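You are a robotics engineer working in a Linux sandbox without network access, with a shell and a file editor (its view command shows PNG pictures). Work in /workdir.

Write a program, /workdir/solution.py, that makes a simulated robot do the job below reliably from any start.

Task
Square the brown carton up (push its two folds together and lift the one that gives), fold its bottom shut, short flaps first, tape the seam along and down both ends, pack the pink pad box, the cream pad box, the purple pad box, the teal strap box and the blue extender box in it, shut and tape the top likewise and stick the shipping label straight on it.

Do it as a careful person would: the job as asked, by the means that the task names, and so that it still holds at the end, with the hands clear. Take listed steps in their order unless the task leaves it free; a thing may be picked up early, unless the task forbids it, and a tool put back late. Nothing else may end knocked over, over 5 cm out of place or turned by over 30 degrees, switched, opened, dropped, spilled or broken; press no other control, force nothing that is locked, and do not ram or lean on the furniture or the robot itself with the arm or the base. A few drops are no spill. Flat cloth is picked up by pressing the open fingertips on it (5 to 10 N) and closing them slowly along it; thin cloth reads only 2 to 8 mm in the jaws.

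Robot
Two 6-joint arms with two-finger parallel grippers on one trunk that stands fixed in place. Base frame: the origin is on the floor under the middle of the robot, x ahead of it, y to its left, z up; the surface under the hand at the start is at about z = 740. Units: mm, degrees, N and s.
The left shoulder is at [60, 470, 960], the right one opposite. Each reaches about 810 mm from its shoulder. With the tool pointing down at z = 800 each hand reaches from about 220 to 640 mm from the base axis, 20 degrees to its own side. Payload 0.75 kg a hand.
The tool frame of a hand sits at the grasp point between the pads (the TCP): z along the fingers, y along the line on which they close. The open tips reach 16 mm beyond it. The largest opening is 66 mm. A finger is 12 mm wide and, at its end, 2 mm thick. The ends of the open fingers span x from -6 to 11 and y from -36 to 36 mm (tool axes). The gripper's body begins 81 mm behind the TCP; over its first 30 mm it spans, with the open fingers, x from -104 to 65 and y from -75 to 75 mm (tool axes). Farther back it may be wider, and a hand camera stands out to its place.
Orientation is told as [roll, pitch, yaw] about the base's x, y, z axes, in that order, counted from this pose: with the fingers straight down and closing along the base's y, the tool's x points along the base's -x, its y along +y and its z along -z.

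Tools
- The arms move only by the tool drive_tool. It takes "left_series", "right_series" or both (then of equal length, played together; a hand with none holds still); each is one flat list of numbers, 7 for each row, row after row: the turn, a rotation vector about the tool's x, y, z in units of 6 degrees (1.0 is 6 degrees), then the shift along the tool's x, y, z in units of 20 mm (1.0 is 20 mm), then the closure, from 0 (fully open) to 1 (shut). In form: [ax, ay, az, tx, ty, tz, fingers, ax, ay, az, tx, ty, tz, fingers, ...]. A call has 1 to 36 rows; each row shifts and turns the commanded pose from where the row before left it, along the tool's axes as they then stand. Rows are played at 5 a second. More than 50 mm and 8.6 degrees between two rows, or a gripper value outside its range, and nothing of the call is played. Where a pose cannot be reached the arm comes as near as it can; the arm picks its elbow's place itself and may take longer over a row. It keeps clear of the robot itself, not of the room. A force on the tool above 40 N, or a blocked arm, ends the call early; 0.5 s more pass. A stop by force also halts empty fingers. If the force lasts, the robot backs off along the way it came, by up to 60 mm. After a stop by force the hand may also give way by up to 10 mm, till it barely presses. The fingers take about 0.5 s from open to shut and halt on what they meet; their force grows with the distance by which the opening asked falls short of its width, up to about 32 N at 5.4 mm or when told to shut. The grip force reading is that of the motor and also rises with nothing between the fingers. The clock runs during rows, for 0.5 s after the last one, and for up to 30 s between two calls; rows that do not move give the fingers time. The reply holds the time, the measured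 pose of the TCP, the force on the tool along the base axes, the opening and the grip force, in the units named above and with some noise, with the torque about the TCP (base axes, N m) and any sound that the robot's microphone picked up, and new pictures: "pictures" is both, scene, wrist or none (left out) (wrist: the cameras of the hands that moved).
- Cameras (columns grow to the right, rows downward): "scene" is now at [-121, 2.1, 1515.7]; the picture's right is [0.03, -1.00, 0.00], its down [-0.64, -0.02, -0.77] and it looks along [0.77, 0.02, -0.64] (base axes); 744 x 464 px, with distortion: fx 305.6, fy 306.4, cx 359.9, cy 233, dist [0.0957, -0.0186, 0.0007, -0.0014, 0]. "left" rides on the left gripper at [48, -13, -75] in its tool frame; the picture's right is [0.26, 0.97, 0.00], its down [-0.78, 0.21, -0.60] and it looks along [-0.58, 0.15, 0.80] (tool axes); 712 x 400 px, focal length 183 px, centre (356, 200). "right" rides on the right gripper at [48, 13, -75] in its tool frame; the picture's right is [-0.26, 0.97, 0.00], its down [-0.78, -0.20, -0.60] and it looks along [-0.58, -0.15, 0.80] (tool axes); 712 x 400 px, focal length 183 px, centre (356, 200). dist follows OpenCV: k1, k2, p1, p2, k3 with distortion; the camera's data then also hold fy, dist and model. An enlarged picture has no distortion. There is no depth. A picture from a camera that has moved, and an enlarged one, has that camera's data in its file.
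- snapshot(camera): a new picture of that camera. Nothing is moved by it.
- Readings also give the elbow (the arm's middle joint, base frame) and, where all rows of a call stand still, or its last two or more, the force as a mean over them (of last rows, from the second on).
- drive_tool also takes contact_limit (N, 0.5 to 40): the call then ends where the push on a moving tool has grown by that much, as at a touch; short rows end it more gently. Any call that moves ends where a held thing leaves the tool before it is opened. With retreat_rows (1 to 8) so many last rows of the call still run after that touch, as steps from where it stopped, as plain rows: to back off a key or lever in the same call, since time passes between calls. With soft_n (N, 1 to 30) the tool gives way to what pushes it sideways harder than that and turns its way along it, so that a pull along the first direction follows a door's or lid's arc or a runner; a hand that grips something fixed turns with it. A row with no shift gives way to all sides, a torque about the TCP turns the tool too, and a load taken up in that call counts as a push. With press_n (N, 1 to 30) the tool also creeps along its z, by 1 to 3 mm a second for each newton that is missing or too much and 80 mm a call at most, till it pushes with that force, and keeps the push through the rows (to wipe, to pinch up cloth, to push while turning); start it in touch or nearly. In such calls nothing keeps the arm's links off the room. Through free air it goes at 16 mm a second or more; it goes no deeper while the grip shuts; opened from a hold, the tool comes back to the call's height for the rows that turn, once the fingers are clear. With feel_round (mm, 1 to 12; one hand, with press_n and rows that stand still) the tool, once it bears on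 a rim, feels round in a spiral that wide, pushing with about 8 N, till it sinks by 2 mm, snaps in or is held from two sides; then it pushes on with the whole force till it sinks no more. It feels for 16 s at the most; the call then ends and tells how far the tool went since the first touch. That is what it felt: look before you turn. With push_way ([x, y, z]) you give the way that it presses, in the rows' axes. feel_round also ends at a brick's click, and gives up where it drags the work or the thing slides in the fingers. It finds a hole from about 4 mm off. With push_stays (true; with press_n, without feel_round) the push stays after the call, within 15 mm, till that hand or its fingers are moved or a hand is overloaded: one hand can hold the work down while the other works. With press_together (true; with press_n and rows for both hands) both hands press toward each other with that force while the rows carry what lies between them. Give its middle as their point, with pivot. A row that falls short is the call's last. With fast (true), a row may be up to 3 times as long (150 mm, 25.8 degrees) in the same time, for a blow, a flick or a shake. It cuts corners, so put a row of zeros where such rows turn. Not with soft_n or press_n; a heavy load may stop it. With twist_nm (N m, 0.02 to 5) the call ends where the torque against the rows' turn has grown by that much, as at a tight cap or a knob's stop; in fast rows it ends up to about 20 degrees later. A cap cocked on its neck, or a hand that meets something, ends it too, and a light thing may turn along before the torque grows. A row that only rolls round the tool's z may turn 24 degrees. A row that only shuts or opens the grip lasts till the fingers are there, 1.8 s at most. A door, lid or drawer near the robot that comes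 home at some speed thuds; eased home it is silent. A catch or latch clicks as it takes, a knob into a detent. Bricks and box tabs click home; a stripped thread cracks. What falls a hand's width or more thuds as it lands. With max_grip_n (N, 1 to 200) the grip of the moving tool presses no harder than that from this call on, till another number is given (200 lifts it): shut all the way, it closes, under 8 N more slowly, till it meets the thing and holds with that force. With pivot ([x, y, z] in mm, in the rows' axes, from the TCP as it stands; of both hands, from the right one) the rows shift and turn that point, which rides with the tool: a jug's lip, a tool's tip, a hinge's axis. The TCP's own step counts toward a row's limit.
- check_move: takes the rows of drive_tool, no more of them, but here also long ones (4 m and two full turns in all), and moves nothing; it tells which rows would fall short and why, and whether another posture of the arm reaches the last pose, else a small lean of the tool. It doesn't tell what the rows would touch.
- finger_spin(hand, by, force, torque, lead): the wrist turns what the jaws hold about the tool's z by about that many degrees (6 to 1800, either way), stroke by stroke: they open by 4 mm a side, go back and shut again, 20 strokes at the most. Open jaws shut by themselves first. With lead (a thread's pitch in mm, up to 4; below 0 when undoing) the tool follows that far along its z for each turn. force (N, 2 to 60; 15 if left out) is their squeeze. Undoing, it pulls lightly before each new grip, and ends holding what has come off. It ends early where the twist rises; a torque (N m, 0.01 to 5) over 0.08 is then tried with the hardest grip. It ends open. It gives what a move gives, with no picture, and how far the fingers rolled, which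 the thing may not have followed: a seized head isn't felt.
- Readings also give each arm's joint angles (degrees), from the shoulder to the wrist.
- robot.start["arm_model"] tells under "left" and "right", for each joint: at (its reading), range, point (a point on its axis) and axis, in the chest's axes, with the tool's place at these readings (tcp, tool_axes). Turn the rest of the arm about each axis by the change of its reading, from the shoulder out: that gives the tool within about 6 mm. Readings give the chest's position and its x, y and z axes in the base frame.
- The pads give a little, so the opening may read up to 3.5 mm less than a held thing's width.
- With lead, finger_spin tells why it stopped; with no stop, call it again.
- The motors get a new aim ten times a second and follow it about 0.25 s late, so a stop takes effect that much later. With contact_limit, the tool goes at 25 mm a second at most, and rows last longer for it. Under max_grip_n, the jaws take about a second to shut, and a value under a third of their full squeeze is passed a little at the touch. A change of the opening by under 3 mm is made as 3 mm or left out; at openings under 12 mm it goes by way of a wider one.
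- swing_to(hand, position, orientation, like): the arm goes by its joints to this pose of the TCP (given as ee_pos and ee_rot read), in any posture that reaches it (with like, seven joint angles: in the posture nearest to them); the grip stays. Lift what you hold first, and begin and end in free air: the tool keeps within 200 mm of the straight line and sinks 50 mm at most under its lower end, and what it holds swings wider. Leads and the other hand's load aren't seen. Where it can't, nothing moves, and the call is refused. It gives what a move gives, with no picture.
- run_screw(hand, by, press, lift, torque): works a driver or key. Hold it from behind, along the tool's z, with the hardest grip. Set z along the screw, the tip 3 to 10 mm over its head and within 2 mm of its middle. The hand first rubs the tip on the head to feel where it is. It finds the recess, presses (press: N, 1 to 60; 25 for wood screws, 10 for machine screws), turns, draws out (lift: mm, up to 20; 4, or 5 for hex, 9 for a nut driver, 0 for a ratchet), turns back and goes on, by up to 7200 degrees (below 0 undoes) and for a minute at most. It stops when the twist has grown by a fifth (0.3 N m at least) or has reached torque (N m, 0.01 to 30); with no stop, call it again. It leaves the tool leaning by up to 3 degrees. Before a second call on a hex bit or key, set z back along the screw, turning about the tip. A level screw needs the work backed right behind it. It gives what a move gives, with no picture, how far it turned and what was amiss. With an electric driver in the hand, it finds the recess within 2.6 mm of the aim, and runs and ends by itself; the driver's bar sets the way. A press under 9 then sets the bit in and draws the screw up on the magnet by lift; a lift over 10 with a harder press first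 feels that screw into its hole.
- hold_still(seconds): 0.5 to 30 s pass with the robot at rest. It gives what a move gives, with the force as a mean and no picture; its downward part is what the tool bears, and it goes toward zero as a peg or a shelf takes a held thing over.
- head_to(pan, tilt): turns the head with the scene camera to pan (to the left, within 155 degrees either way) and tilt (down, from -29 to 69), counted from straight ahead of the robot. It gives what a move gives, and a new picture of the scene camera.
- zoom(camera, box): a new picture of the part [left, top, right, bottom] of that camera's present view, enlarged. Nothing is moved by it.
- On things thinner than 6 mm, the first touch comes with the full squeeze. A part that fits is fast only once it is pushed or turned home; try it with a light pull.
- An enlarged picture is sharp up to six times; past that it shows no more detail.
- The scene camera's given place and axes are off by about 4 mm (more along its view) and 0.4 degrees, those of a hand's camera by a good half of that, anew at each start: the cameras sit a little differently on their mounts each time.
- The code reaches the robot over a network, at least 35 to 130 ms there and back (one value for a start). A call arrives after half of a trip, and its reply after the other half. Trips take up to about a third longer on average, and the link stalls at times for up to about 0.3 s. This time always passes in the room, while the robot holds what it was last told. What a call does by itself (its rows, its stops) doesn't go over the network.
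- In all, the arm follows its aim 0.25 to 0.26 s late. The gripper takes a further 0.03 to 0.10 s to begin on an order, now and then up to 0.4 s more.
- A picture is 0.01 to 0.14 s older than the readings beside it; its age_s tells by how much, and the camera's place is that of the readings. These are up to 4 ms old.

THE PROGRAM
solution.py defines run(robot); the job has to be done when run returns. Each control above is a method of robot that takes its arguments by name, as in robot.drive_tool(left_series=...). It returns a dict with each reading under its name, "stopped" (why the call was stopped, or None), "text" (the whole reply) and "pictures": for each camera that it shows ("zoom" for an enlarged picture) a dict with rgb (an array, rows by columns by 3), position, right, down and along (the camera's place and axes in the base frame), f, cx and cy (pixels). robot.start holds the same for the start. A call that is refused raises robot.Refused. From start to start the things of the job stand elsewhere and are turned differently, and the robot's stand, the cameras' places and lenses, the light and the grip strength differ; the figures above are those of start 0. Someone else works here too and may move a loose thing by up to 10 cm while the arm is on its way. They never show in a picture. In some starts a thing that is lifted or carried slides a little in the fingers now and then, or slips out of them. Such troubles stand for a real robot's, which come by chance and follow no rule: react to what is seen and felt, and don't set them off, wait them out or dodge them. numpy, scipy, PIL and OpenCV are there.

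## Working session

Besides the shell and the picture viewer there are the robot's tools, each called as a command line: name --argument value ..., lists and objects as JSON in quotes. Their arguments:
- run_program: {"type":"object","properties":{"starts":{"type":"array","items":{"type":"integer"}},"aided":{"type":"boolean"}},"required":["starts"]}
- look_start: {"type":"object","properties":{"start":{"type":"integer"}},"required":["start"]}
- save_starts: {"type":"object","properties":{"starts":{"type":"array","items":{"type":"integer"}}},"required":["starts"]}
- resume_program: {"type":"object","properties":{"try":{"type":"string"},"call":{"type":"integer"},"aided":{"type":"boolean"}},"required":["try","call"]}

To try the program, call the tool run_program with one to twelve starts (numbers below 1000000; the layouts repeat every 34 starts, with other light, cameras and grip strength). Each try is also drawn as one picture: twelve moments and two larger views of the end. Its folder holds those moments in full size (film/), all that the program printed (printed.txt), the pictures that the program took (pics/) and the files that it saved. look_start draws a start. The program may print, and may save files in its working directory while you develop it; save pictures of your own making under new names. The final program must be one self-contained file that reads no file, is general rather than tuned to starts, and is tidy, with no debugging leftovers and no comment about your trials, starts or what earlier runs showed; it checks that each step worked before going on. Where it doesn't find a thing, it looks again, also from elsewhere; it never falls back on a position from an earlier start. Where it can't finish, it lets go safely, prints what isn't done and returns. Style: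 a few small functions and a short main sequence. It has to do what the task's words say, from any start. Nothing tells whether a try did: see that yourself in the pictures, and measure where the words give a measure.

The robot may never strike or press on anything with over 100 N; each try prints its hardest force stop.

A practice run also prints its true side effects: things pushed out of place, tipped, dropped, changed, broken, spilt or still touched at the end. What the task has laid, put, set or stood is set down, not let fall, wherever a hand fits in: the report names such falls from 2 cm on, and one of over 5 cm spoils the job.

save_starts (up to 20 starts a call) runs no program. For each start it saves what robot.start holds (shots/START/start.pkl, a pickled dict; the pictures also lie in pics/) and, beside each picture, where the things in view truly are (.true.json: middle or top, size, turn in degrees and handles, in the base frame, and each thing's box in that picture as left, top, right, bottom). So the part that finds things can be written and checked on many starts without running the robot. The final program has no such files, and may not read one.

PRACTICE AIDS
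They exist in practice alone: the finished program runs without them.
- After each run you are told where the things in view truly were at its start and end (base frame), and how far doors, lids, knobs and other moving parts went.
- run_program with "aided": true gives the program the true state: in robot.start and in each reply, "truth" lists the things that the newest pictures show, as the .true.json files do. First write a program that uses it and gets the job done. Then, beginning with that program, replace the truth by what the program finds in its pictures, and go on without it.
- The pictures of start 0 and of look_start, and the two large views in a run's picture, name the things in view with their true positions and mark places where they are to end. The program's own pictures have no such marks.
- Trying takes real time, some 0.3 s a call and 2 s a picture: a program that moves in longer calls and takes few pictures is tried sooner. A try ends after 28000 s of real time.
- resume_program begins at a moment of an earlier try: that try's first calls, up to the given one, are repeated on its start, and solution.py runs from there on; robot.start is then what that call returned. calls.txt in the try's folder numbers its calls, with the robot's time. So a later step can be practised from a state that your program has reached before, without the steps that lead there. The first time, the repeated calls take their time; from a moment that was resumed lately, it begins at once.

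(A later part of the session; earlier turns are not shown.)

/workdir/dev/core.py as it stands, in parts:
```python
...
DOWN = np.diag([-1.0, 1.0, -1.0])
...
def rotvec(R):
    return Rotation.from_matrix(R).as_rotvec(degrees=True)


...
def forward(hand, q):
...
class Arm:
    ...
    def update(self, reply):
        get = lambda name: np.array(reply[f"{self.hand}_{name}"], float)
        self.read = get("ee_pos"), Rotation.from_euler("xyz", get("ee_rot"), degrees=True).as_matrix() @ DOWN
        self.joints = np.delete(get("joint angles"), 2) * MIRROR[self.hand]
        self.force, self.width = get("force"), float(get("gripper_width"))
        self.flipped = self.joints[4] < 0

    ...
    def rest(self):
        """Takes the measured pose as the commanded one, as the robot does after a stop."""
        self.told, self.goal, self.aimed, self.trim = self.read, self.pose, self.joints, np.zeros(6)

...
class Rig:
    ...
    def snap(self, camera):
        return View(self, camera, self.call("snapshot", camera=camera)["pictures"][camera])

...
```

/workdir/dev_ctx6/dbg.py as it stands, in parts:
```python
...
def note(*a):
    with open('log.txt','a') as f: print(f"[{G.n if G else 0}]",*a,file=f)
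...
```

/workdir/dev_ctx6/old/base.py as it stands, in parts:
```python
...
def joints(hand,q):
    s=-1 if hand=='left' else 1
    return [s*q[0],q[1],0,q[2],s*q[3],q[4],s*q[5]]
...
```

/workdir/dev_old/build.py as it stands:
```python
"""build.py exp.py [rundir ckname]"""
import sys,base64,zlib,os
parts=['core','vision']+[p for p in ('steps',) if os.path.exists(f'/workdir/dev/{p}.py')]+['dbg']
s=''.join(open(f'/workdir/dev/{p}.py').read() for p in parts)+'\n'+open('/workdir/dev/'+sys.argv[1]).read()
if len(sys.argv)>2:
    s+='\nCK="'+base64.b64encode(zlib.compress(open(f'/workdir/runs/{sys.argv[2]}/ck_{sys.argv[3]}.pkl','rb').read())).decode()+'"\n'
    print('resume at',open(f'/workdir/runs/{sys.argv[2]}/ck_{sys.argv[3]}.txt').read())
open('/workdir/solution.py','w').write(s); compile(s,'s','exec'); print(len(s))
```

```bash
cd /workdir && cat dev/steps.py && cat dev/dbg.py dev/build.py dev/x3.py
```

```text
# ---------------------------------------------------------------- handling the carton

def still_there(rig, name):
    """Looks once more just before a thing is touched."""
    place = rig.places[name]
    if apart(place, find(rig, name, free=())) > 10:
        raise Failed(f"the {name} has been moved")


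def tips(arm):
    return arm.pose[0] + 16 * arm.pose[1][:, 2]


def both(rig, *poses):
    """The ways of both arms through poses that are given as functions of the hand."""
    return {arm: [pose(hand) for pose in poses] for hand, arm in rig.arms.items()}


def slide_flat_carton(rig):
    """Slides the flat carton under the fingertips to where both hands get at its folds."""
    on = lambda place, up: lambda hand: on_flat(hand, place, up)
    flat = find(rig, "flat carton")
    goal = squaring_place(rig, flat)
    for _ in range(3):
        if apart(flat, goal) < 9:
            break
        rig.enter(both(rig, on(flat, 40), on(goal, 0)))
        still_there(rig, "flat carton")
        rig.move(both(rig, *(on(place, -5) for place in np.linspace(flat, goal, 6))), step=10)
        rig.show("  slid " + state(rig))
        rig.settle(rig.left, rig.right, within=3, ways=vec(1, 1, 0, 0, 0, 0))
        rig.show("  slid " + state(rig))
        rig.left.trim = rig.right.trim = np.zeros(6)
        rig.move(both(rig, on(goal, -5), on(goal, 50)), step=15)
        park(rig, *HANDS)
        flat = find(rig, "flat carton")
    return flat


def part_folds(rig, flat):
    """Stands the fingertips on the table at both folds, pushes these together and lifts the right one. Returns where the carton then lies."""
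    left, right, along = rig.left, rig.right, frame(flat)[1][:, 0]
    lifted = lambda angle, press: raised(at_fold(flat, angle, press), (-2.5, 0.5)[rig.attempt % 2])
    still_there(rig, "flat carton")
    rig.move({left: [behind_fold(flat, 2, 0, -5)], right: [lifted(2, -16)]}, step=5)
    press = rig.press_in(lambda depth: {right: lifted(2, depth)}, range(0, 49, 3), 18)
    shift = (tips(right) - frame(flat)[0]) @ along - 203
    rig.show(f"squeezed {press} {shift:.1f} " + state(rig))
    flat = flat + shift * along
    way = [lifted(angle, np.interp(angle, [8, 25, 40], [press + shift, 4, 0])) for angle in (*range(3, 10), *np.arange(10, 51, 2.5))]
    rig.play({right: way})
    if find_opened(rig, flat)[1] < 25:
        rig.play({right: [at_fold(flat, angle, 0) for angle in range(48, 3, -4)]})
        raise Failed("the carton has not opened")
    return flat


def raise_walls(rig, flat, angle, slide):
    """Lifts the right fold from this angle on, and leans the walls over till their creases keep them upright."""
    left, right, along = rig.left, rig.right, frame(flat)[1][:, 0]
    rig.enter({left: [behind_fold(flat, angle, 0, 50), behind_fold(flat, angle), behind_fold(flat, 90, slide)],
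               right: [raised(at_fold(flat, angle, -16), 50), *(at_fold(flat, a, 0, slide * (a > 50)) for a in (angle, 90, 135))]})
    rig.move({left: [behind_fold(flat, angle, 0, 22)], right: [raised(at_fold(flat, angle, -16), 16)]}, step=20)
    rig.settle(left, right)
    if angle < 8:
        pushed = part_folds(rig, flat)
        flat, slide = pushed, slide + (flat - pushed) @ along
    else:
        rig.move({left: [behind_fold(flat, angle, 0, 2)], right: [at_fold(flat, angle, -16)]}, step=5)
        rig.go(right, *(at_fold(flat, a, np.interp(a, [25, 40], [8, 0])) for a in np.linspace(angle, max(angle, 50), 12)), step=6)
    angles = np.linspace(max(angle, 50), 90, 24)
    shares = np.interp(angles, [50, 76], [0, 1])
    rig.play({left: [behind_fold(flat, a, slide * s, min(12, 120 * s)) for a, s in zip(angles, shares)],
              right: [at_fold(flat, a, 0, slide * s) for a, s in zip([*angles, 92, 94], [*shares, 1, 1])]})
    rig.show(f"  upright {state(rig)}")
    press = rig.press_in(lambda depth: {right: at_fold(flat, 95, depth, slide)}, range(2, 15, 2), 8)
    rig.shift(left, 120 * Z - 60 * along)
    rig.leave(left)
    for a in range(98, 138, 9):
        rig.play({right: [at_fold(flat, b, press, slide) for b in range(a, min(138, a + 9), 3)]})
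        rig.show(f"  over {state(rig)}", right)
    rig.call("hold_still", seconds=8)
    rig.play({right: [at_fold(flat, a, np.interp(a, [80, 92, 98], [-9, 0, press]), slide) for a in range(137, 79, -3)]})
    rig.shift(right, 50 * Z + 50 * along)


def square_up(rig):
    park(rig, *HANDS)
    place, angle = find_opened(rig, rig.places["flat carton"])
    if angle < 8:
        raise_walls(rig, slide_flat_carton(rig), 2, SLIDE)
    else:
        raise_walls(rig, place + turn(Z, place[2]) @ X * 85 * (1 - cos(angle)), min(angle, 88), SLIDE * (angle < 50) / 2)
    park(rig, *HANDS)
    rig.places["carton"], angle = find_opened(rig, place)
    if abs(angle - 90) > 7:
        raise Failed("the carton does not stay square")


def tumble(rig, before, after, end, heights, touch, roll=90, swing=90):
    """Clasps the carton by its end walls, rolls it away from the robot and sets it down at the place end.

    heights are those of its walls' middle before and after; touch is where it is held, from that middle.
    """
    start = find(rig, before, rig.places["carton"])

    def held(share, lift, gap):
        angle = roll * share
        height = heights[0] * cos(angle) + heights[1] * sin(angle) + lift
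        middle, R = frame(start + (end - start) * share, TABLE + height)
        return {arm: clasp(arm.hand, middle + R @ turn(X, -angle) @ touch, R, swing - angle, gap) for arm in rig.arms.values()}

    each = lambda *rows: {arm: [row[arm] for row in rows] for arm in rig.arms.values()}
    rig.enter(each(held(0, 0, 25), *(held(share, 25, -8) for share in np.linspace(0, 1, 5)), held(1, 0, 25)))
    still_there(rig, before)
    rig.settle(rig.left, rig.right, within=3)
    gap = -rig.press_in(lambda depth: held(0, 0, -depth), range(0, 17, 2), 15)
    steps = [(0, 8), (0, 16), *((share, 25) for share in np.linspace(0, 1, 19)), *((1, lift) for lift in (15, 10, 6, 3, 0, -2))]
    rig.play(each(*(held(*step, gap) for step in steps)))
    rig.show(f"  down {state(rig)}")
    rig.move(each(held(1, -2, 8), held(1, 10, 30)), step=5)
    park(rig, *HANDS)
    rig.places["carton"] = find(rig, after, end, 60)


def turn_bottom_up(rig):
    tumble(rig, "lying carton", "carton with its bottom open", bottom_up_place(rig), (WIDE, DEEP + FLAP), 55 * Z)


# ---------------------------------------------------------------- folding and taping

def pinch_long_flaps(rig, rim, R):
    """Folds in the short flaps, then takes the long ones low down, which keeps the short ones under, and starts them."""
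    short = lambda angle: lambda hand: short_flap(hand, rim, R, angle)
    long = lambda angle, up, *closure: lambda hand: long_flap(hand, rim, R, angle, 40, up, *closure)
    rig.play(both(rig, *map(short, range(-20, 106, 8))))
    rig.call("hold_still", seconds=5)
    note("  short " + state(rig))
    rig.move(both(rig, short(30), lambda hand: raised(short(30)(hand), 70), long(0, 110, OPEN), long(0, 50)), step=20)
    rig.move(both(rig, long(0, 50, opening(16)), long(0, 0)), step=8)
    rig.settle(rig.left, rig.right, within=2.5)
    rig.play(both(rig, *[long(0, 0, SHUT)] * 3, *(long(angle, 0) for angle in range(0, 51, 5))))
    rig.call("hold_still", seconds=2)
    note("  rolled " + state(rig))


def leave_long_flap(rig, arm, rim, R):
    rig.go(arm, long_flap(arm.hand, rim, R, 24, 40, 0))
    rig.grip(arm, opening(24))
    rig.go(arm, long_flap(arm.hand, rim, R, 22, 35, 45), step=10)
    rig.go(arm, long_flap(arm.hand, rim, R, 22, -35, 80), step=15)


def find_rim(rig, side, state, *args, **options):
    """The middle of the carton's rim and its axes, with this side up and its flaps in this state."""
    place = rig.places["carton"] = find(rig, f"carton with its {side} {state}", rig.places["carton"], *args, **options)
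    return frame(place, TABLE + UNDER[side] + 2 * DEEP)


def fold_flaps(rig, side):
    """Folds the short flaps in, then the long ones, and leaves the left hand holding these down."""
    left, right = rig.left, rig.right
    rim, R = find_rim(rig, side, "open")
    ways = {arm: [*(short_flap(arm.hand, rim, R, a) for a in (-25, 105)),
                  *(long_flap(arm.hand, rim, R, a, 40, up) for a, up in ((0, 110), (0, 0), (50, 0)))] for arm in (left, right)}
    ways[right] += [far_flap(rim, R, 0), far_flap(rim, R, 90)]
    rig.enter(ways)
    still_there(rig, f"carton with its {side} open")
    pinch_long_flaps(rig, rim, R)
    leave_long_flap(rig, right, rim, R)
    rig.go(right, raised(right.goal, 45), raised(far_flap(rim, R, 5), 60), far_flap(rim, R, 5), step=20)
    note("  behind " + state(rig))
    rig.go(right, *(far_flap(rim, R, angle) for angle in range(12, 91, 6)), far_flap(rim, R, 90, 18), step=7)
    note("  far " + state(rig))
    leave_long_flap(rig, left, rim, R)
    rim, R = find_rim(rig, side, "ajar", 50, 16, free=())
    rig.swing(left, *near_flap(rim, R, 10, 0, -35)[:2], (False, True))
    rig.grip(left, OPEN)
    rig.go(left, near_flap(rim, R, 10), step=15)
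    note("  round " + state(rig))
    rig.go(left, *(near_flap(rim, R, angle) for angle in range(18, 91, 6)), near_flap(rim, R, 90, 48), step=7)
    rig.shift(right, 60 * Z)
    park(rig, "right")
    rig.show("held " + state(rig))
    return find_rim(rig, side, "shut", 40, 8, free=())


def held_gun(arm, grip):
    """The pose of the gun in this hand."""
    p, R = arm.pose
    return p - R @ grip[1].T @ grip[0], R @ grip[1].T


def measure_grip(rig, grip, spread):
    """How the gun truly sits in the right hand, from its red parts."""
    def slipped(v):
        return grip[0] + v[:3], spin(v[3:]) @ grip[1]

    shape = lambda v: moved(gun_parts(), *held_gun(rig.right, slipped(v)))
    target = Target(rig.zoom(np.vstack(shape(np.zeros(6))), margin=0.4), "red")
    values, (match,) = fit([target], shape, np.zeros(6), spread, (45, 30, 15, 8, 4))
    note(f"  grip {values} {match:.2f}")
    if match < 0.5 or not 12 < rig.right.width < 30:
        raise Failed("the tape gun is not in the hand")
    return slipped(values)


def take_gun(rig):
    """Picks up the tape gun by its handle. Returns how it sits in the hand."""
    right, place = rig.right, find(rig, "tape gun", free=("right",))
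    pose = on_gun(place)
    rig.enter({right: [(*raised(pose, 70), opening(46)), pose, raised(pose, 260)]})
    still_there(rig, "tape gun")
    rig.go(right, raised(pose, 40), step=15)
    rig.settle(right)
    rig.go(right, pose, step=8)
    rig.settle(right)
    rig.grip(right, SHUT)
    rig.go(right, raised(pose, 40), step=5)
    rig.go(right, raised(pose, 260), step=15)
    note("  lifted", gunlog(rig))
    return measure_grip(rig, GUN_GRIP, [5, 1.5, 3, 2, 8, 2])


def roll_gun(rig, rim, R, grip, stops, step=5):
    """Takes the roller through these stops, steering it back onto the seam at each. Returns what was heard."""
    right, heard = rig.right, []
    for at in stops:
        heard += rig.go(right, gun_on(rim + 3 * R[:, 1], R, *at, grip), step=step)
        astray = right.miss.reshape(2, 3) @ R * [[0, 1, 0], [1, 0, 1]]
        right.trim = np.clip(right.trim + 0.7 * (astray @ R.T).ravel(), -15, 15)
        note(f"  {at}", gunlog(rig, rim, R, grip), astray.ravel()[[1,3,5]])
    return heard


def run_tape(rig, rim, R, grip):
    """Rolls the tape up the right end, along the seam and down the left end, and cuts it there. Tells whether it went on in one piece."""
    left, right = rig.left, rig.right
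    roll = lambda *stops, step=5: roll_gun(rig, rim, R, grip, stops, step)
    roll((LONG + 38, -36, 20), step=15)
    rig.settle(right)
    first = roll((LONG - 13, -38, 20), (LONG - 13, -22, 20), (LONG - 13, -7, 20), step=3)
    along = roll((LONG + 5, 6, 20), (LONG - 4, 22, 22), (105, 18, 25), (103, 9, 25), (101, 3, 25), (98, -2, 25), (75, -2, 25), (50, -2, 25))
    rig.shift(left, 85 * Z)
    rig.swing(left, *raised(beyond_seam(rim, R, 0), 50)[:2], (False, True))
    rig.go(left, beyond_seam(rim, R, -10), step=15)
    rig.go(left, beyond_seam(rim, R, 45), step=7)
    along += roll(*((x, -2, np.interp(x, [-115, 0], [46, 25])) for x in range(20, -116, -27)))
    along += roll((-LONG - 12, -2, 46), (-LONG - 30, -4, 46))
    rig.settle(right, within=3)
    last = []
    for at in (-LONG + 10, -4, 46), (-LONG + 10, -18, 46), (-LONG + 10, -32, 46), (-LONG, -38, 36), (-LONG, -38, 26):
        last += [] if "snap" in last else roll(at, step=3)
    roll((-LONG - 40, -30, 36), (-LONG - 40, 70, 30), (LONG, 110, 20), step=15)
    note(f"  heard {first.count('rip')} {along.count('rip')} {along.count('snap')} {last.count('rip')} {last.count('snap')}")


def put_gun(rig, place):
    """Lays the tape gun down at this place."""
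    right, pose = rig.right, on_gun(place, GUN_HUNG)
    rig.enter({right: [raised(pose, 220), pose]})
    pose = on_gun(place, measure_grip(rig, GUN_HUNG, [5, 1.5, 3, 2, 8, 2]))
    rig.go(right, raised(pose, 25), step=15)
    rig.settle(right)
    note("  over", gunlog(rig), thing(rig, "tape gun"))
    rig.go(right, raised(pose, -3), step=5)
    note("  down", gunlog(rig), thing(rig, "tape gun"))
    rig.grip(right, opening(46))
    rig.shift(right, 70 * Z)
    park(rig, "right")
    find(rig, "tape gun", place, 60)


def tape_seam(rig, rim, R, gun_place):
    grip = take_gun(rig)
    stroke = (LONG + 45, 40, 20), (LONG + 30, -42, 20), (30, 12, 25), (-LONG, 12, 45), (-LONG - 15, -30, 45)
    rig.enter({rig.right: [gun_on(rim, R, *at, grip) for at in stroke]})
    grip = measure_grip(rig, grip, [5, 1.5, 0.4, 1, 8, 2])
    ck("gun", rim=rim, R=R, grip=grip)
    run_tape(rig, rim, R, grip)
    rig.shift(rig.left, 85 * Z)
    park(rig, "left")
    put_gun(rig, gun_place)


def turn_upright(rig, place):
    tumble(rig, "carton with its bottom shut", "lying taped carton", place, (DEEP + FLAP, WIDE), vec(0, -50, 15))
    ck("lying")
    tumble(rig, "lying taped carton", "carton with its top open", place, (WIDE, DEEP + 3.5), vec(0, -34, 55))


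import json, time, pickle, traceback
np.set_printoptions(precision=1,suppress=True,linewidth=200)
G=None
def note(*a):
    with open('log.txt','a') as f: print(f"[{G.n if G else 0}]",*a,file=f)
class DRig(Rig):
    def __init__(s,robot):
        s.n=0; s.truth={}; s.seen=[]; s.reply=robot.start; s.took(robot.start); super().__init__(robot)
    def took(s,r):
        if 'truth' in r: s.seen=[t['name'] for t in r['truth']]
        for t in r.get('truth',[]): s.truth[t['name']]=t
    def call(s,name,**kw):
        s.n+=1
        try: r=super().call(name,**kw)
        except Failed as e:
            s.n-=1; note('REFUSED',name,str(e)[:300]); raise
        s.took(r)
        if 'left_ee_pos' in r:
            s.reply=r
            if name in('drive_tool','hold_still','swing_to') and not r['stopped']:
                with open('kp.txt','a') as f:
                    for h,a in s.arms.items():
                        if h+'_series' in kw or kw.get('hand')==h: print(h,name,*np.round(np.r_[inverse(h,*a.told,a.flipped),inverse(h,*a.read,a.flipped),a.force,r[h+'_torque']],3).tolist(),file=f)
            extra=[l[:260] for l in r['text'].split('\n') if not l.startswith(('clock','left_','right_','chest','head pan','stops so far','left joints','right joints'))]
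            if extra and name!='head_to': note('  !',name,extra)
        return r
    def show(s,tag,*arms):
        note(f"{tag}",*[f"{a.hand[0].upper()} p{a.pose[0]} e{a.pose[0]-a.goal[0]} er{rotvec(a.pose[1]@a.goal[1].T)} F{a.force.round()} w{a.width}" for a in arms or s.arms.values()])
    def peek(s,P,half=250):
        return s.zoom([P+half*d for d in (Y,-Y)],margin=0)
def state(g):
    T=g.truth; c=T.get('brown carton',{})
    return ' '.join(map(str,['C' if 'brown carton' in g.seen else 'C(old)',c.get('centre'),c.get('yaw'),'tilt',c.get('tilt'),*[f"{n[13:].replace(' flap','').replace('bottom','b').replace('top','t').replace(' ','.')}={T[n]['now']:.0f}" for n in sorted(g.seen) if 'now' in T[n] and (abs(T[n]['now'])>3 or 'wall' in n)]]))
def thing(g,key):
    return [('' if n in g.seen else 'OLD ')+str({k:v for k,v in t.items() if k not in('box','size')}) for n,t in g.truth.items() if key in n]
def savepic(name,rgb): cv2.imwrite(name,np.ascontiguousarray(rgb[:,:,::-1]))
def ck(name,**st):
    g=G
    d={k:v for k,v in g.__dict__.items() if k not in('robot','arms','left','right','scene','reply')}
    d['reply']={k:v for k,v in g.reply.items() if k!='pictures'}
    d['_arms']={h:dict(a.__dict__) for h,a in g.arms.items()}
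    d['_scene']={k:v for k,v in g.scene.__dict__.items() if k not in('rgb','colour')}; d['_shape']=g.scene.rgb.shape
    pickle.dump((d,st),open(f'ck_{name}.pkl','wb')); open(f'ck_{name}.txt','w').write(f"{g.n} {g.reply['clock']}")
    note(f"CK {name} t={g.reply['clock']}",state(g))
def restore(robot):
    import base64,zlib
    d,st=pickle.loads(zlib.decompress(base64.b64decode(CK)))
    g=DRig.__new__(DRig); DRig.__init__(g,robot); arms=g.arms; g.__dict__.update(d)
    for h in HANDS: arms[h].__dict__.update(d['_arms'][h])
    g.scene=View.__new__(View); g.scene.__dict__.update(d['_scene']); g.scene.rgb=np.zeros(d['_shape'],np.uint8)
    return g,st
def run(robot):
    global G
    G,st=restore(robot) if CK else (DRig(robot),{})
    env=globals(); env.update(st); env.update(g=G,rig=G,robot=robot)
    try: exec(CODE,env)
    except Exception as e:
        note('EXC',traceback.format_exc()[-900:]); print('EXC',repr(e)[:200]); G.show('at exc'); note(state(G))
        try: G.snap('scene')
        except Exception: pass

def gunlog(g,rim=None,R=None,grip=None):
    A=g.right; T=g.truth['red tape gun']; O,ax=held_gun(A,grip or GUN_GRIP)
    c,h=np.array(T['centre']),np.array(T['handles'][0]); d=unit(c-h); n=unit(np.cross(d,ax[:,1])); a=turn(n,-10.6)@d; b=np.cross(n,a)
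    s=f"pivot {np.degrees(np.arcsin(a@ax[:,2])):.1f} O-err {ax.T@(c+37*a+8.5*b-O)} w {A.width} {'' if 'red tape gun' in g.seen else 'OLD'}"
    if rim is None: return s
    C=g.truth['brown carton']
    return s+f" true {R.T@(c+141*a-51.5*b-rim)} mine {R.T@(O+ax@ROLLER-rim)} F {(R.T@A.force).round()} C {C['centre']} {C['yaw']}"
def away(g,rim,R,grip):
    p,Q=gun_on(rim,R,-LONG-45,-30,40,grip); g.go(g.right,(p,Q),gun_on(rim,R,-LONG-45,70,30,grip),gun_on(rim,R,LONG,110,10,grip),step=15)
def inspect(g,rim,R):
    g.shift(g.left,70*Z); w=rim+R@vec(-LONG,0,-25); p=w+R@vec(-120,0,70)
    g.swing(g.left,p,aim(w-p,R[:,1])@turn(Y,20),(False,True)); v=g.snap('left')
    g.zoom([w+R@vec(0,a,b) for a in(-90,90) for b in(-60,50)],v)
"""build.py 'stage code' [rundir ckname]   (stage code is python run with g; ck('name') saves a checkpoint)"""
import sys,base64,zlib,os,glob
s=''.join(open(f'/workdir/dev/{p}.py').read() for p in ('core','vision','plan','steps','dbg'))
code=sys.argv[1]
if code.endswith('.py'): code=open('/workdir/dev/'+code).read()
s+='\nCODE='+repr(code)+'\nCK=None\n'
if len(sys.argv)>2:
    d=sorted(glob.glob(f'/workdir/runs/{sys.argv[2]}*'))[0]
    s+='CK="'+base64.b64encode(zlib.compress(open(f'{d}/ck_{sys.argv[3]}.pkl','rb').read())).decode()+'"\n'
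    print('resume',os.path.basename(d),'at',open(f'{d}/ck_{sys.argv[3]}.txt').read())
open('/workdir/solution.py','w').write(s); compile(s,'s','exec'); compile(code,'c','exec')
calibrate(g); survey(g); ck('cal'); square_up(g); ck('sq'); turn_bottom_up(g); ck('up'); rim,R=fold_flaps(g,'bottom'); ck('held',rim=rim,R=R)
home=g.places['tape gun']; g.home=home
tape_seam(g,rim,R,vec(480,min(home[1],-560),5)); ck('taped'); g.peek(rim,200)
turn_upright(g,upright_place(g,home)); ck('upright')
```

```bash
cd /workdir && cat dev/vision.py
```

```text
TINTS = {"grey": (0, 0), "card": (0.55, 0.06), "tape": (1.3, 0.15), "red": (1.1, -0.5), "board": (-0.13, 0.12),
         "pink": (0.18, -0.17), "cream": (0.13, 0.03), "purple": (-0.16, -0.24), "teal": (-0.47, 0.19), "blue": (-0.6, -0.04)}


class Target:
    """How a kind of thing stands out in a picture: where it is, where it may be hidden, and a signal for its edges."""

    def __init__(self, view, kind):
        self.view = view
        light, warm, green = tints(view.colour)
        names = np.array(list(TINTS))[np.argmin([(warm - w)**2 + 3 * (green - g)**2 for w, g in TINTS.values()], axis=0)]
        pale = np.isin(names, ("grey", "cream"))
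        hidden = (light < 0.2) | np.isin(names, list(GOODS) if kind == "board" else [])
        if kind == "white":
            mask, signal, hidden = pale & (light > 0.7), view.colour[..., 2], hidden & False
        else:
            mask = np.isin(names, [kind, {"card": "tape", "red": "pink"}.get(kind, kind)])
            signal = np.mean(view.colour, -1) * (np.dstack([warm, green]) @ (unit(TINTS[kind] * vec(1, 3))))
            if kind == "cream":
                lit = (pale & (light > 0.85)).astype(np.float32)
                glare = pale & (light * cv2.blur(lit, (240, 240)) > 1.07 * cv2.blur(light * lit, (240, 240)))
                mask, signal = mask | glare, np.where(glare, 0.15, signal)
        self.layers = np.dstack([mask & ~hidden, hidden, signal]).astype(np.float32)


def search(target, solids, guess, radius, turns):
    """The place within radius of the guess, at one of these turns, whose outline best covers the thing. With a score up to 1."""
    view, level = target.view, TABLE + np.vstack(solids)[:, 2].mean()
    size = np.linalg.norm(np.vstack(solids), axis=1).max() * 1.3 + 30
    cell = max(2.5, size / 45, radius / 90)
    half, small = int((radius + size) / cell), int(size / cell)
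    grid = np.stack(np.meshgrid(*[np.arange(-half, half + 1) * cell] * 2), -1)
    points = np.dstack([grid + guess[:2], np.full(grid.shape[:2], level)])
    mask, hidden, _ = np.moveaxis(view.sample(target.layers, view.project(points).reshape(grid.shape)), -1, 0)
    seen = np.nan_to_num(2 * mask + hidden - 1)
    best = -1.0, guess
    for yaw in guess[2] + np.array(turns):
        cover = np.zeros((2 * small + 1,) * 2, np.float32)
        for solid in placed(solids, *guess[:2], yaw):
            shadow = view.eye[:2] + (solid - view.eye)[:, :2] * (level - view.eye[2]) / (solid[:, 2:] - view.eye[2])
            cv2.fillConvexPoly(cover, cv2.convexHull(np.round((shadow - guess[:2]) / cell + small).astype(np.int32)), 1)
        ring = cv2.dilate(cover, np.ones((7, 7), np.uint8)) - cover
        score = cv2.filter2D(seen, -1, cover / cover.sum() - ring / max(ring.sum(), 1)) / 2 - (np.linalg.norm(grid, axis=-1) > radius)
        at = np.unravel_index(score.argmax(), score.shape)
        if score[at] > best[0]:
            best = score[at], vec(*(guess[:2] + grid[at]), yaw)
    return best[1], best[0]


def outline(view, solids, spacing=7):
    """Points on the outline of some convex solids, as blends of two corners, with outward normals."""
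    corners, first = np.vstack(solids), np.cumsum([0] + [len(s) for s in solids])
    pixels = np.clip(view.project(corners), -3000, 3000)
    cover = np.zeros(view.rgb.shape[:2], np.uint8)
    rows = []
    for a, b in zip(first, first[1:]):
        hull = a + cv2.convexHull(pixels[a:b].astype(np.float32), returnPoints=False)[:, 0]
        cv2.fillConvexPoly(cover, np.round(pixels[hull] * 16).astype(np.int32), 1, shift=4)
        for i, j in zip(hull, np.roll(hull, -1)):
            side = pixels[j] - pixels[i]
            count = int(min(norm(side), 1500) / spacing)
            rows += [(i, j, (k + 0.5) / count, side[1] / norm(side), -side[0] / norm(side)) for k in range(count)]
    rows = np.reshape(rows, (-1, 5))
    blend = np.zeros((len(rows), len(corners)))
    blend[np.arange(len(rows)), rows[:, 0].astype(int)] = 1 - rows[:, 2]
    blend[np.arange(len(rows)), rows[:, 1].astype(int)] = rows[:, 2]
    if not len(rows):
        return blend, rows[:, 3:]
    beyond = view.project(blend @ corners)[:, None] + rows[:, None, 3:] * vec(2, 5)[:, None]
    free = view.sample(cover.astype(np.float32), beyond).max(1) < 0.5
    return blend[free], rows[free, 3:]


def find_edges(target, solids, reach):
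    """Matches the solids' outline with the thing's edges in the picture, within reach pixels."""
    blend, normals = outline(target.view, solids)
    if not len(blend):
        return blend, normals, normals, 0
    pixels = target.view.project(blend @ np.vstack(solids))
    steps = np.arange(-reach - 4, reach + 4.1, 0.5)
    mask, hidden, signal = np.moveaxis(target.view.sample(target.layers, pixels[:, None] + normals[:, None] * steps[:, None]), -1, 0)
    fall = np.nan_to_num(signal[:, 6:-10] - signal[:, 10:-6])
    plain = (mask[:, :-16] > 0.5) & (mask[:, 16:] < 0.5) & (hidden[:, 16:] < 0.5)
    score = np.where(plain, fall, 0) / (1 + (steps[8:-8] / reach) ** 2)
    best = score[:, 1:-1].argmax(1) + 1
    a, b, c = (fall[np.arange(len(best)), best + k] for k in (-1, 0, 1))
    offset = steps[8 + best] + 0.25 * np.clip((a - c) / np.minimum(a - 2 * b + c, -1e-6), -2, 2)
    good = score.max(1) > 0.02
    in_sight = good | (hidden[:, len(steps) // 2 + 8] < 0.5)
    return blend[good], normals[good], (pixels + normals * offset[:, None])[good], in_sight.sum()


def fit(targets, shape, start, spread, reaches=(25, 12, 6, 4), prepare=None, expected=None):
    """Adjusts the parameters of shape (a list of convex solids) till its outline lies on the edges seen.

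    spread tells how far each may be from what is expected. Returns them, and the share of the
    outline in sight that then matches, for each picture.
    """
    values, spread = np.array(start, float), np.array(spread, float)
    expected = values.copy() if expected is None else expected

    def misses(values):
        if prepare:
            prepare(values)
        corners = np.vstack(shape(values))
        return [((t.view.project(blend @ corners) - seen) * normals).sum(1) for t, (blend, normals, seen, _) in zip(targets, edges)]

    for reach in reaches:
        if prepare:
            prepare(values)
        edges = [find_edges(t, shape(values), reach) for t in targets]
        for _ in range(3):
            miss = np.concatenate(misses(values))
            slopes = np.column_stack([(np.concatenate(misses(values + d)) - miss) * 100 for d in np.diag(spread / 100)])
            scale = reach / 5
            weight = 0.3 / (scale**2 + miss**2)
            values += spread * np.linalg.solve((slopes.T * weight) @ slopes + np.eye(len(values)),
                                               -(slopes.T * weight) @ miss - (values - expected) / spread)
    return values, [(np.abs(m) < 2.5).sum() / max(e[3], 12) for m, e in zip(misses(values), edges)]


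# ---------------------------------------------------------------- the things

LONG, WIDE, DEEP, FLAP = 123.5, 88.5, 50.5, 86.5  # the carton's outer half sizes, and a flap's length
UNDER = {"bottom": FLAP, "top": 3.5}  # how high its walls are off the table with this side up
GOODS = {"pink": (105, 52, 38), "cream": (105, 52, 38), "purple": (105, 52, 38), "teal": (75, 45, 32), "blue": (75, 45, 32)}
BOARD, LABEL = (350, 170, 8), (114, 76, 1)
GUN_LEVEL, LABEL_LEVEL = 29.0, 74.0  # above the table


def moved(solids, p, R=np.eye(3)):
    return [solid @ R.T + p for solid in solids]


def placed(solids, x, y, yaw, z=TABLE):
    return moved(solids, vec(x, y, z), turn(Z, yaw))


def frame(place, z=TABLE):
    return vec(*place[:2], z), turn(Z, place[2])


def block(xs, ys, zs):
    return np.array([(x, y, z) for x in xs for y in ys for z in zs], float)


def cuboid(length, width, height, foot=0.0):
    return [block((-length / 2, length / 2), (-width / 2, width / 2), (foot, foot + height))]


def gun_parts():
    """The tape gun's red core and handle, from the middle of its roll, with x along the handle to the nose."""
    core = np.array([(36 * cos(a), 36 * sin(a), 26) for a in range(0, 360, 15)])
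    return [core, np.vstack([block((-187, -59), (-37, -17), (-15, 13)), block((-189, -57), (-34.5, -19.5), (-17, 15))])]


def flat_carton():
    """The upper faces of the flat carton. x runs from fold to fold, the raised one ahead."""
    def sheet(x0, x1, half, z0, z1):
        return np.array([(x, y, z) for x, z in ((x0, z0), (x1, z1)) for y in (-half, half)], float)
    return [sheet(-206, -35, 47, 7.5, 13.5), sheet(-202.5, -38, 133.5, 7.5, 13.5), sheet(-35, 206, 51, 13.5, 13.5),
            sheet(-32, 202.5, 137, 13.5, 13.5), sheet(-202.5, 32, 137, 3.5, 3.5), sheet(38, 202.5, 133.5, 3.5, 9.5)]


def carton(under, over):
    """The squared carton on the table, from below the middle of its walls, with flaps that stand out by so much below and above."""
    def ring(inset, low, high):
        return np.vstack([block((inset - 120, 120 - inset), (-WIDE, WIDE), (low, high)),
                          block((-LONG, LONG), (inset - 85, 85 - inset), (low + 4, high - 4))])
    return [ring(0, under, under + 2 * DEEP), ring(3.5, 0, under + 2 * DEEP + over)]


def ajar_flap(under):
    """The near long flap, standing a little inward."""
    return moved([block((3.5 - LONG, LONG - 3.5), (-3.5, 0), (0, FLAP))], vec(0, 3.5 - WIDE, under + 2 * DEEP), turn(X, -22))


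def lying_carton(angle=90.0, far=FLAP):
    """The carton as a tube on its side, with its end walls raised by angle."""
    def laid(x, y, z):
        inner = np.clip(y, -85, 85)
        return x + inner * cos(angle), z - FLAP - DEEP, 3.5 + (inner + 85) * sin(angle) + y - inner
    return [np.column_stack(laid(*solid.T)) for solid in carton(FLAP, far)]


SHAPES = {  # how each thing is seen
    "flat carton": ("card", flat_carton()),
    "lying carton": ("card", lying_carton()),
    "lying taped carton": ("card", lying_carton(far=3.5)),
    **{f"carton with its {side} {state}": ("card", solids) for side, under in UNDER.items() for state, solids in (
        ("open", carton(under, FLAP)), ("ajar", carton(under, 3.5) + ajar_flap(under)), ("shut", carton(under, 3.5)))},
    "tape gun": ("red", moved(gun_parts(), GUN_LEVEL * Z)),
    "goods board": ("board", cuboid(*BOARD)),
    "label": ("white", cuboid(*LABEL, LABEL_LEVEL)),
    **{name: (name, cuboid(*size, 4)) for name, size in GOODS.items()}}


def locate(view, name, guess, radius, turns=40, solids=None):
    """The place (x, y, heading) of a thing within radius of a guess in one picture, or None."""
    target, solids = Target(view, SHAPES[name][0]), solids or SHAPES[name][1]
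    place, score = search(target, solids, guess, radius, np.arange(-turns, turns + 1, 8))
    place, score = search(target, solids, place, 25, np.arange(-6, 7, 2))
    scale = view.focal[0] / norm(view.eye - frame(place)[0])
    fits = [fit([target], lambda v: placed(solids, *v), start, [8, 8, 5], np.ceil(scale * vec(10, 5, 2) + 2)) for start in (place, guess)]
    place, (match,) = max(fits, key=lambda found: found[1])
    note(f"  locate {name} {view.camera} {place} score {score:.2f} match {match:.2f}")
    return place if score > 0.3 and match > (0.45 if "carton" in name else 0.55) else None


def find(rig, name, guess=None, radius=110, turns=40, free=HANDS):
    """Finds a thing with the scene camera; failing that, with the free hands parked, then with their cameras."""
    guess = np.array(rig.places[name] if guess is None else guess, float)
    corners = np.vstack(placed(SHAPES[name][1], *guess))
    around = np.vstack([corners + radius * way for way in (X, -X, Y, -Y)])

    def views():
        yield rig.zoom(around, margin=0)
        park(rig, *free)
        yield rig.zoom(around, margin=0)
        for hand in free:
            rig.swing(rig.arms[hand], *next(survey_poses(rig.arms[hand], frame(guess, corners[:, 2].max())[0])))
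            yield rig.snap(hand)
            park(rig, hand)

    for view in views():
        place = locate(view, name, guess, radius, turns)
        if place is not None:
            rig.places[name] = place
            return place
    raise Failed(f"the {name} was not found")


def find_opened(rig, guess):
    """The place of the carton that lies on its side, and the angle to which its end walls have risen."""
    target = Target(rig.zoom(np.vstack(placed(cuboid(620, 400, 180), *guess)), margin=0), "card")
    trials = [(*search(target, lying_carton(angle), guess, 160, range(-20, 21, 10)), angle) for angle in (2, 15, 30, 50, 70, 90, 110)]
    place, score, angle = max(trials, key=lambda trial: trial[1])
    values, (match,) = fit([target], lambda v: placed(lying_carton(v[3]), *v[:3]), [*place, angle], [15, 15, 6, 12], (25, 15, 8, 4))
    note(f"  opened {values} score {score:.2f} match {match:.2f} | {state(rig)}")
    if match < 0.45:
        raise Failed("the carton was not found")
    return values[:3], values[3]


def table_edge(view):
    """The x at which the bright table begins."""
    xs = np.arange(130, 380, 4)
    light = view.sample(tints(view.colour)[0], view.project(block(xs, range(-450, 300, 10), (TABLE,))).reshape(len(xs), -1, 2))
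    return xs[np.cumsum(np.nansum(np.sign(light - 0.62), axis=1)).argmin()] + 2.0


def apart(a, b):
    """How far the ends of a thing have moved between two places."""
    return norm((a - b)[:2]) + 1.5 * abs(wrap(a[2] - b[2]))


# ---------------------------------------------------------------- calibration

def park(rig, *hands):
    rig.leave(*(rig.arms[hand] for hand in hands))
    for hand in hands:
        side = np.sign(SHOULDER[hand][1])
        rig.swing(rig.arms[hand], vec(220, 400 * side, 1100), turn(Z, -20 * side) @ DOWN)


def survey_poses(arm, middle):
    """Four unlike postures from which a hand's camera sees a place."""
    out = (middle - SHOULDER[arm.hand]) * vec(1, 1, 0)
    ahead, side = unit(out), np.cross(Z, unit(out))
    for back, aside, height, twist in ((30, 0, 270, 0), (50, 120, 240, 50), (140, 0, 340, 0), (50, -110, 240, -50)):
        p = middle - (back + 0.85 * max(0, norm(out) - 560)) * ahead + aside * side + height * Z
        yield p, aim(middle - p, side) @ turn(Z, twist) @ turn(Y, 10)


def calibrate(rig):
    """Finds the joints' zero errors and the cameras' mounting errors from many views of the flat carton."""
    park(rig, *HANDS)
    rig.look_ahead()
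    place = find(rig, "flat carton", (440, -150, -90), 230)
    targets = [Target(rig.zoom(np.vstack(placed(flat_carton(), *place))), "card")]
    for arm in rig.arms.values():
        for pose in survey_poses(arm, frame(place)[0]):
            rig.swing(arm, *pose)
            targets.append(Target(rig.snap(arm.hand), "card"))
        park(rig, arm.hand)
    if apart(place, find(rig, "flat carton")) > 8:
        raise Failed("the flat carton has been moved")
    parts = {"scene": slice(3, 9), "left": slice(9, 24), "right": slice(24, 39)}

    def prepare(values):
        for t in targets:
            t.view.place(values[parts[t.view.camera]])

    arm_spread = [2, 0.5, 0.5, 3, 2, 3, 2.5, 2.5, 1.5, 0.25, 0.25, 0.25, 2, 2, 2]
    values, match = fit(targets, lambda v: placed(flat_carton(), *v[:3]), [*place] + [0] * 36,
                        [20, 20, 3, 0.4, 0.4, 0.4, 4, 4, 6] + 2 * arm_spread, (45, 30, 20, 12, 6, 4, 3), prepare)
    note(f"  calibrate {np.round(match, 2).tolist()} {values}")
    if np.mean(match) < 0.6:
        raise Failed("the cameras' pictures do not agree")
    rig.scene_errors, rig.left.errors, rig.right.errors = (values[part] for part in parts.values())
    for arm in rig.arms.values():
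        arm.goal = arm.pose


def survey(rig):
    """Finds all the things of the job."""
    rig.edge = table_edge(rig.snap("scene"))
    x, y, _ = find(rig, "flat carton")
    board = find(rig, "goods board", (x, y + 360, 0), 170)
    for name in GOODS:
        find(rig, name, board, 190, 88)
    find(rig, "tape gun", (x + 40, y - 300, 0), 190, 48)
    find(rig, "label", (x + 220, y - 130, 0), 160, 48)
```

resume_program --try "064_start32" --call 159 --aided true

```text
start 32: the program ran to its end; ended at 281 s after 32 calls; force stops 0; side effects: order carton back bottom is still touched; order carton front bottom is still touched; order gun is still touched; picture: runs/065_start32/film.png
truly, at the start (base frame, mm): brown carton middle [432.0, -159.0, 742.0], turned -114.0 degrees; pink pad box middle [515.0, 173.0, 767.0], turned 2.0 degrees; brown carton inside top [392.0, -140.0, 828.0], turned -114.0 degrees; cream pad box middle [370.0, 173.0, 767.0], turned -3.0 degrees; purple pad box middle [560.0, 87.0, 767.0], turned 0.0 degrees; teal strap box middle [437.0, 87.0, 764.0], turned 3.0 degrees; blue extender box middle [325.0, 87.0, 764.0], turned -4.0 degrees; shipping label middle [698.0, -383.0, 815.0], turned -75.0 degrees; brown carton back wall middle [362.0, -313.0, 752.0], turned to 178.0 degrees (shut 90.0, open 0.0); brown carton back bottom flap middle [277.0, -275.0, 752.0], turned to 0.0 degrees (shut 90.0, open 0.0); brown carton left wall middle [447.0, -127.0, 749.0], turned to 2.0 degrees (shut 90.0, open 0.0); brown carton back top flap middle [448.0, -352.0, 752.0], turned to 0.0 degrees (shut 90.0, open 0.0); brown carton front bottom flap middle [347.0, -120.0, 742.0], turned to 0.0 degrees (shut 90.0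, open 0.0); brown carton left bottom flap middle [365.0, -90.0, 749.0], turned to 0.0 degrees (shut 90.0, open 0.0); brown carton front top flap middle [518.0, -197.0, 742.0], turned to 0.0 degrees (shut 90.0, open 0.0); brown carton left top flap middle [529.0, -164.0, 749.0], turned to 0.0 degrees (shut 90.0, open 0.0)
truly, at the end (base frame, mm): brown carton middle [320.0, -237.0, 876.0], turned -69.0 degrees; pink pad box middle [515.0, 173.0, 767.0], turned 2.0 degrees; brown carton inside top [401.0, -207.0, 921.0], turned -69.0 degrees; cream pad box middle [370.0, 173.0, 767.0], turned -3.0 degrees; purple pad box middle [560.0, 87.0, 767.0], turned 0.0 degrees; teal strap box middle [436.0, 89.0, 764.0], turned 4.0 degrees; blue extender box middle [325.0, 87.0, 764.0], turned -4.0 degrees; shipping label middle [698.0, -383.0, 815.0], turned -75.0 degrees; brown carton left bottom flap middle [374.0, -131.0, 923.0], turned to 90.0 degrees (shut 90.0, open 0.0); red tape gun middle [439.0, -556.0, 1064.0], turned 8.0 degrees; brown carton front bottom flap middle [361.0, -222.0, 927.0], turned to 90.3 degrees (shut 90.0, open 0.0); brown carton left wall middle [358.0, -91.0, 876.0], turned to 91.2 degrees (shut 90.0, open 0.0); brown carton back bottom flap middle [441.0, -188.0, 927.0], turned to 90.3 degrees (shut 90.0, open 0.0); brown carton back wall middle [481.0, -173.0, 876.0], turned to 88.8 degrees (shut 90.0, open 0.0); brown carton right bottom flap middle [428.0, -279.0, 923.0], turned to 90.0 degrees (shut 90.0, open 0.0); brown carton left top flap middle [358.0, -91.0, 786.0], turned to 0.0 degrees (shut 90.0, open 0.0)
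truly, parts that move: brown carton back wall turns from 90 (shut) to 0 (open) degrees: 178 at the start, 45 to 178 on the way, 88.8 at the end; brown carton back bottom flap turns from 90 (shut) to 0 (open) degrees: 0 at the start, -1.5 to 90.3 on the way, 90.3 at the end; brown carton left wall turns from 90 (shut) to 0 (open) degrees: 2 at the start, 2 to 135 on the way, 91.2 at the end; brown carton back top flap turns from 90 (shut) to 0 (open) degrees: 0 at the start, -1.6 to 3.2 on the way, 0.7 at the end; brown carton front bottom flap turns from 90 (shut) to 0 (open) degrees: 0 at the start, -1.5 to 90.3 on the way, 90.3 at the end; brown carton left bottom flap turns from 90 (shut) to 0 (open) degrees: 0 at the start, 0 to 100.9 on the way, 90 at the end; brown carton front top flap turns from 90 (shut) to 0 (open) degrees: 0 at the start, -2.3 to 5.8 on the way, 4.8 at the end; brown carton left top flap turns from 90 (shut) to 0 (open) degrees: 0 at the start, 0 to 0 on the way, 0 at the end
```

```bash
cd /workdir && cut -c1-260 runs/065*/log.txt; cat runs/065*/printed.txt | tail -5; cat dev/l2.sh
```

```text
[160]   locate tape gun scene [ 480.4 -535.7    8. ] score 0.87 match 0.96
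[163]   locate tape gun scene [ 480.4 -535.7    8. ] score 0.84 match 0.96
[170]   lifted pivot -4.5 O-err [-2.9 -2.1 -5.4] w 22.0 
[171]   grip [ 1.2  0.1 -0.9  0.6 -5.1 -0.1] 0.77
[172] CK gunup t=260.1 C [320.0, -237.0, 876.0] -69.0 tilt 90 back.b=90 back.wall=89 front.b=90 left.b=90 left.wall=91 right.b=90
[172] REF [ 26.9 -18.2 107.3 155.2 -42.7   6.4] [ 453.3 -334.3 1147.6] it found no way there; nothing moved
[172] REF [  8.6 -18.  107.9 110.8  -7.7  -9.4] [ 521.3 -425.2 1255. ] it found no way there; nothing moved
[172] REF [ -0.5 -17.9 108.2  88.6   9.9 -17.2] [ 522.5 -439.8 1260.1] it found no way there; nothing moved
[172] ok [ -9.6 -17.7 108.5  66.4  27.4 -25.1] [ -9.7 -16.2 108.3  64.5  28.1 -23.4] [ 510.7 -461.  1220.8] 262.0
[172] ok [-27.9 -17.5 109.1  22.   62.4 -40.9] [-27.7 -15.2 109.3  21.8  62.2 -40.9] [ 404.7 -577.4 1088.9] 263.6
[172] ok [-14.2 -17.7 108.6  55.3  36.1 -29.1] [-14.4 -15.3 108.7  54.4  36.8 -28.9] [ 497.2 -480.6 1189.1] 265.1
[172] ok [-27.9 -17.5 109.1  22.   62.4 -40.9] [-27.9 -15.2 109.3  22.   62.4 -41.1] [ 404.7 -577.4 1088.9] 266.5
[172] ok [-19.7 -17.6 108.8  42.   46.6 -33.8] [-19.8 -15.3 109.3  40.9  47.4 -33.9] [ 470.7 -513.6 1146.7] 267.7
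[172] ok [-27.9 -17.5 109.1  22.   62.4 -40.9] [-27.6 -15.3 109.3  21.5  62.3 -40.6] [ 404.7 -577.4 1088.9] 268.8
[172] ok [-23.5 -17.6 109.   32.7  54.  -37.1] [-23.6 -15.4 109.4  31.5  54.8 -37.5] [ 444.  -541.9 1117.8] 269.8
[172] ok [-27.9 -17.5 109.1  22.   62.4 -40.9] [-27.6 -15.4 109.4  21.6  62.3 -40.6] [ 404.7 -577.4 1088.9] 270.8
[172] ok [ -9.6 -17.5 109.1  22.   62.4 -40.9] [-10.  -15.5 109.5  21.5  62.4 -41. ] [ 421.  -463.9 1088.9] 271.9
[172] ok [-27.9 -17.5 109.1  22.   62.4 -40.9] [-27.5 -15.4 109.4  21.3  62.7 -41. ] [ 404.7 -577.4 1088.9] 273.1
[172] ok [-27.9 -17.5 109.1  66.4  62.4 -40.9] [-27.9 -15.4 109.4  64.8  62.7 -40.5] [ 452.  -493.8 1182.3] 274.7
[172] ok [-27.9 -17.5 109.1  22.   62.4 -40.9] [-27.8 -15.5 109.5  21.8  62.5 -41.1] [ 404.7 -577.4 1088.9] 276.3
[172] ok [-27.9 -17.5 109.1  22.   27.4 -40.9] [-27.8 -15.5 109.5  20.9  28.5 -40.8] [ 466.8 -646.4 1165.6] 277.8
[172] ok [-27.9 -17.5 109.1  22.   62.4 -40.9] [-27.8 -15.5 109.5  21.4  62.  -41.1] [ 404.7 -577.4 1088.9] 279.2
[172] ok [-27.9 -17.5 109.1  22.   62.4 -25.1] [-27.8 -15.5 109.5  21.4  62.7 -25.3] [ 404.7 -577.4 1088.9] 280.2
[172] ok [-27.9 -17.5 109.1  22.   62.4 -40.9] [-27.8 -15.6 109.5  21.4  62.7 -41. ] [ 404.7 -577.4 1088.9] 281.2
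#!/bin/bash
# l2.sh NNN [from] [exclude] [width]: compact log
for d in /workdir/runs/$1*; do echo "== $(basename $d)"; sed -n "/${2:-CK cal}/,\$p" $d/log.txt | grep -v "${3:-xxxx}\|^ \|^$\|Traceback\|run_path\|\] EXC" | sed 's/np.float64//; s/(the readings are.*//; s/ er\[[^]]*\]//g; s/\.0\b//g; s/  */ /g; s/\[ /[/g' | awk '/ press [0-9]/{sub(/.*press/,""); printf "%s", $0; f=1; next} {if(f)print ""; f=0; print}' | cut -c1-${4:-230}; done
```

```bash
cd /workdir && cat > dev/x4.py <<'E'
A=g.right
def sw(q,like=True):
    q=np.array(q,float); p,Q=forward('right',q); kw=dict(like=np.insert(q,2,0).tolist()) if like else {}
    try:
        r=robot.swing_to(hand='right',position=p.tolist(),orientation=Rotation.from_matrix(Q@DOWN).as_euler('xyz',degrees=True).tolist(),**kw)
        A.update(r); A.rest(); note('ok',q,A.joints,p,r['clock']); return True
    except robot.Refused as e: note('REF',q,p,str(e)[:200]); return False
def chk(q):
    p,Q=forward('right',np.array(q,float)); p0,R0=A.read
    r=robot.check_move(right_series=[*(rotvec(R0.T@Q)/6).tolist(),*(R0.T@(p-p0)/20).tolist(),1.0]); note('chk',q,r['text'][:400])
q0=A.joints.copy()
chk([-0.5,-17.9,108.2,88.6,9.9,-17.2])
for q in ([-0.5,-17.9,108.2,88.6,20,-17.2],[-0.5,-17.9,108.2,66,9.9,-17.2],[-20,-17.9,108.2,88.6,9.9,-17.2],[-0.5,-10,115,88.6,9.9,-17.2],[-10,-17.9,108.2,88.6,40,-17.2],[-10,-17.9,108.2,22,9.9,-40],[-10,-17.9,108.2,22,-20,-40],[-10,-17.9,108.2,88,-25,-17]):
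    if sw(q): sw(q0)
sw([-10,-17.9,108.2,66,27,-25]); sw([-0.5,-17.9,108.2,88.6,9.9,-17.2]); sw([-0.5,-17.9,108.2,88.6,-20,-17.2]); sw([10,-17.9,108.2,120,-30,-5]); sw([26.9,-18.2,107.3,155.2,-42.7,6.4])
g.snap('scene')
E
python3 dev/build.py x4.py 065 gunup
```

```text
resume 065_start32 at 172 260.1
```

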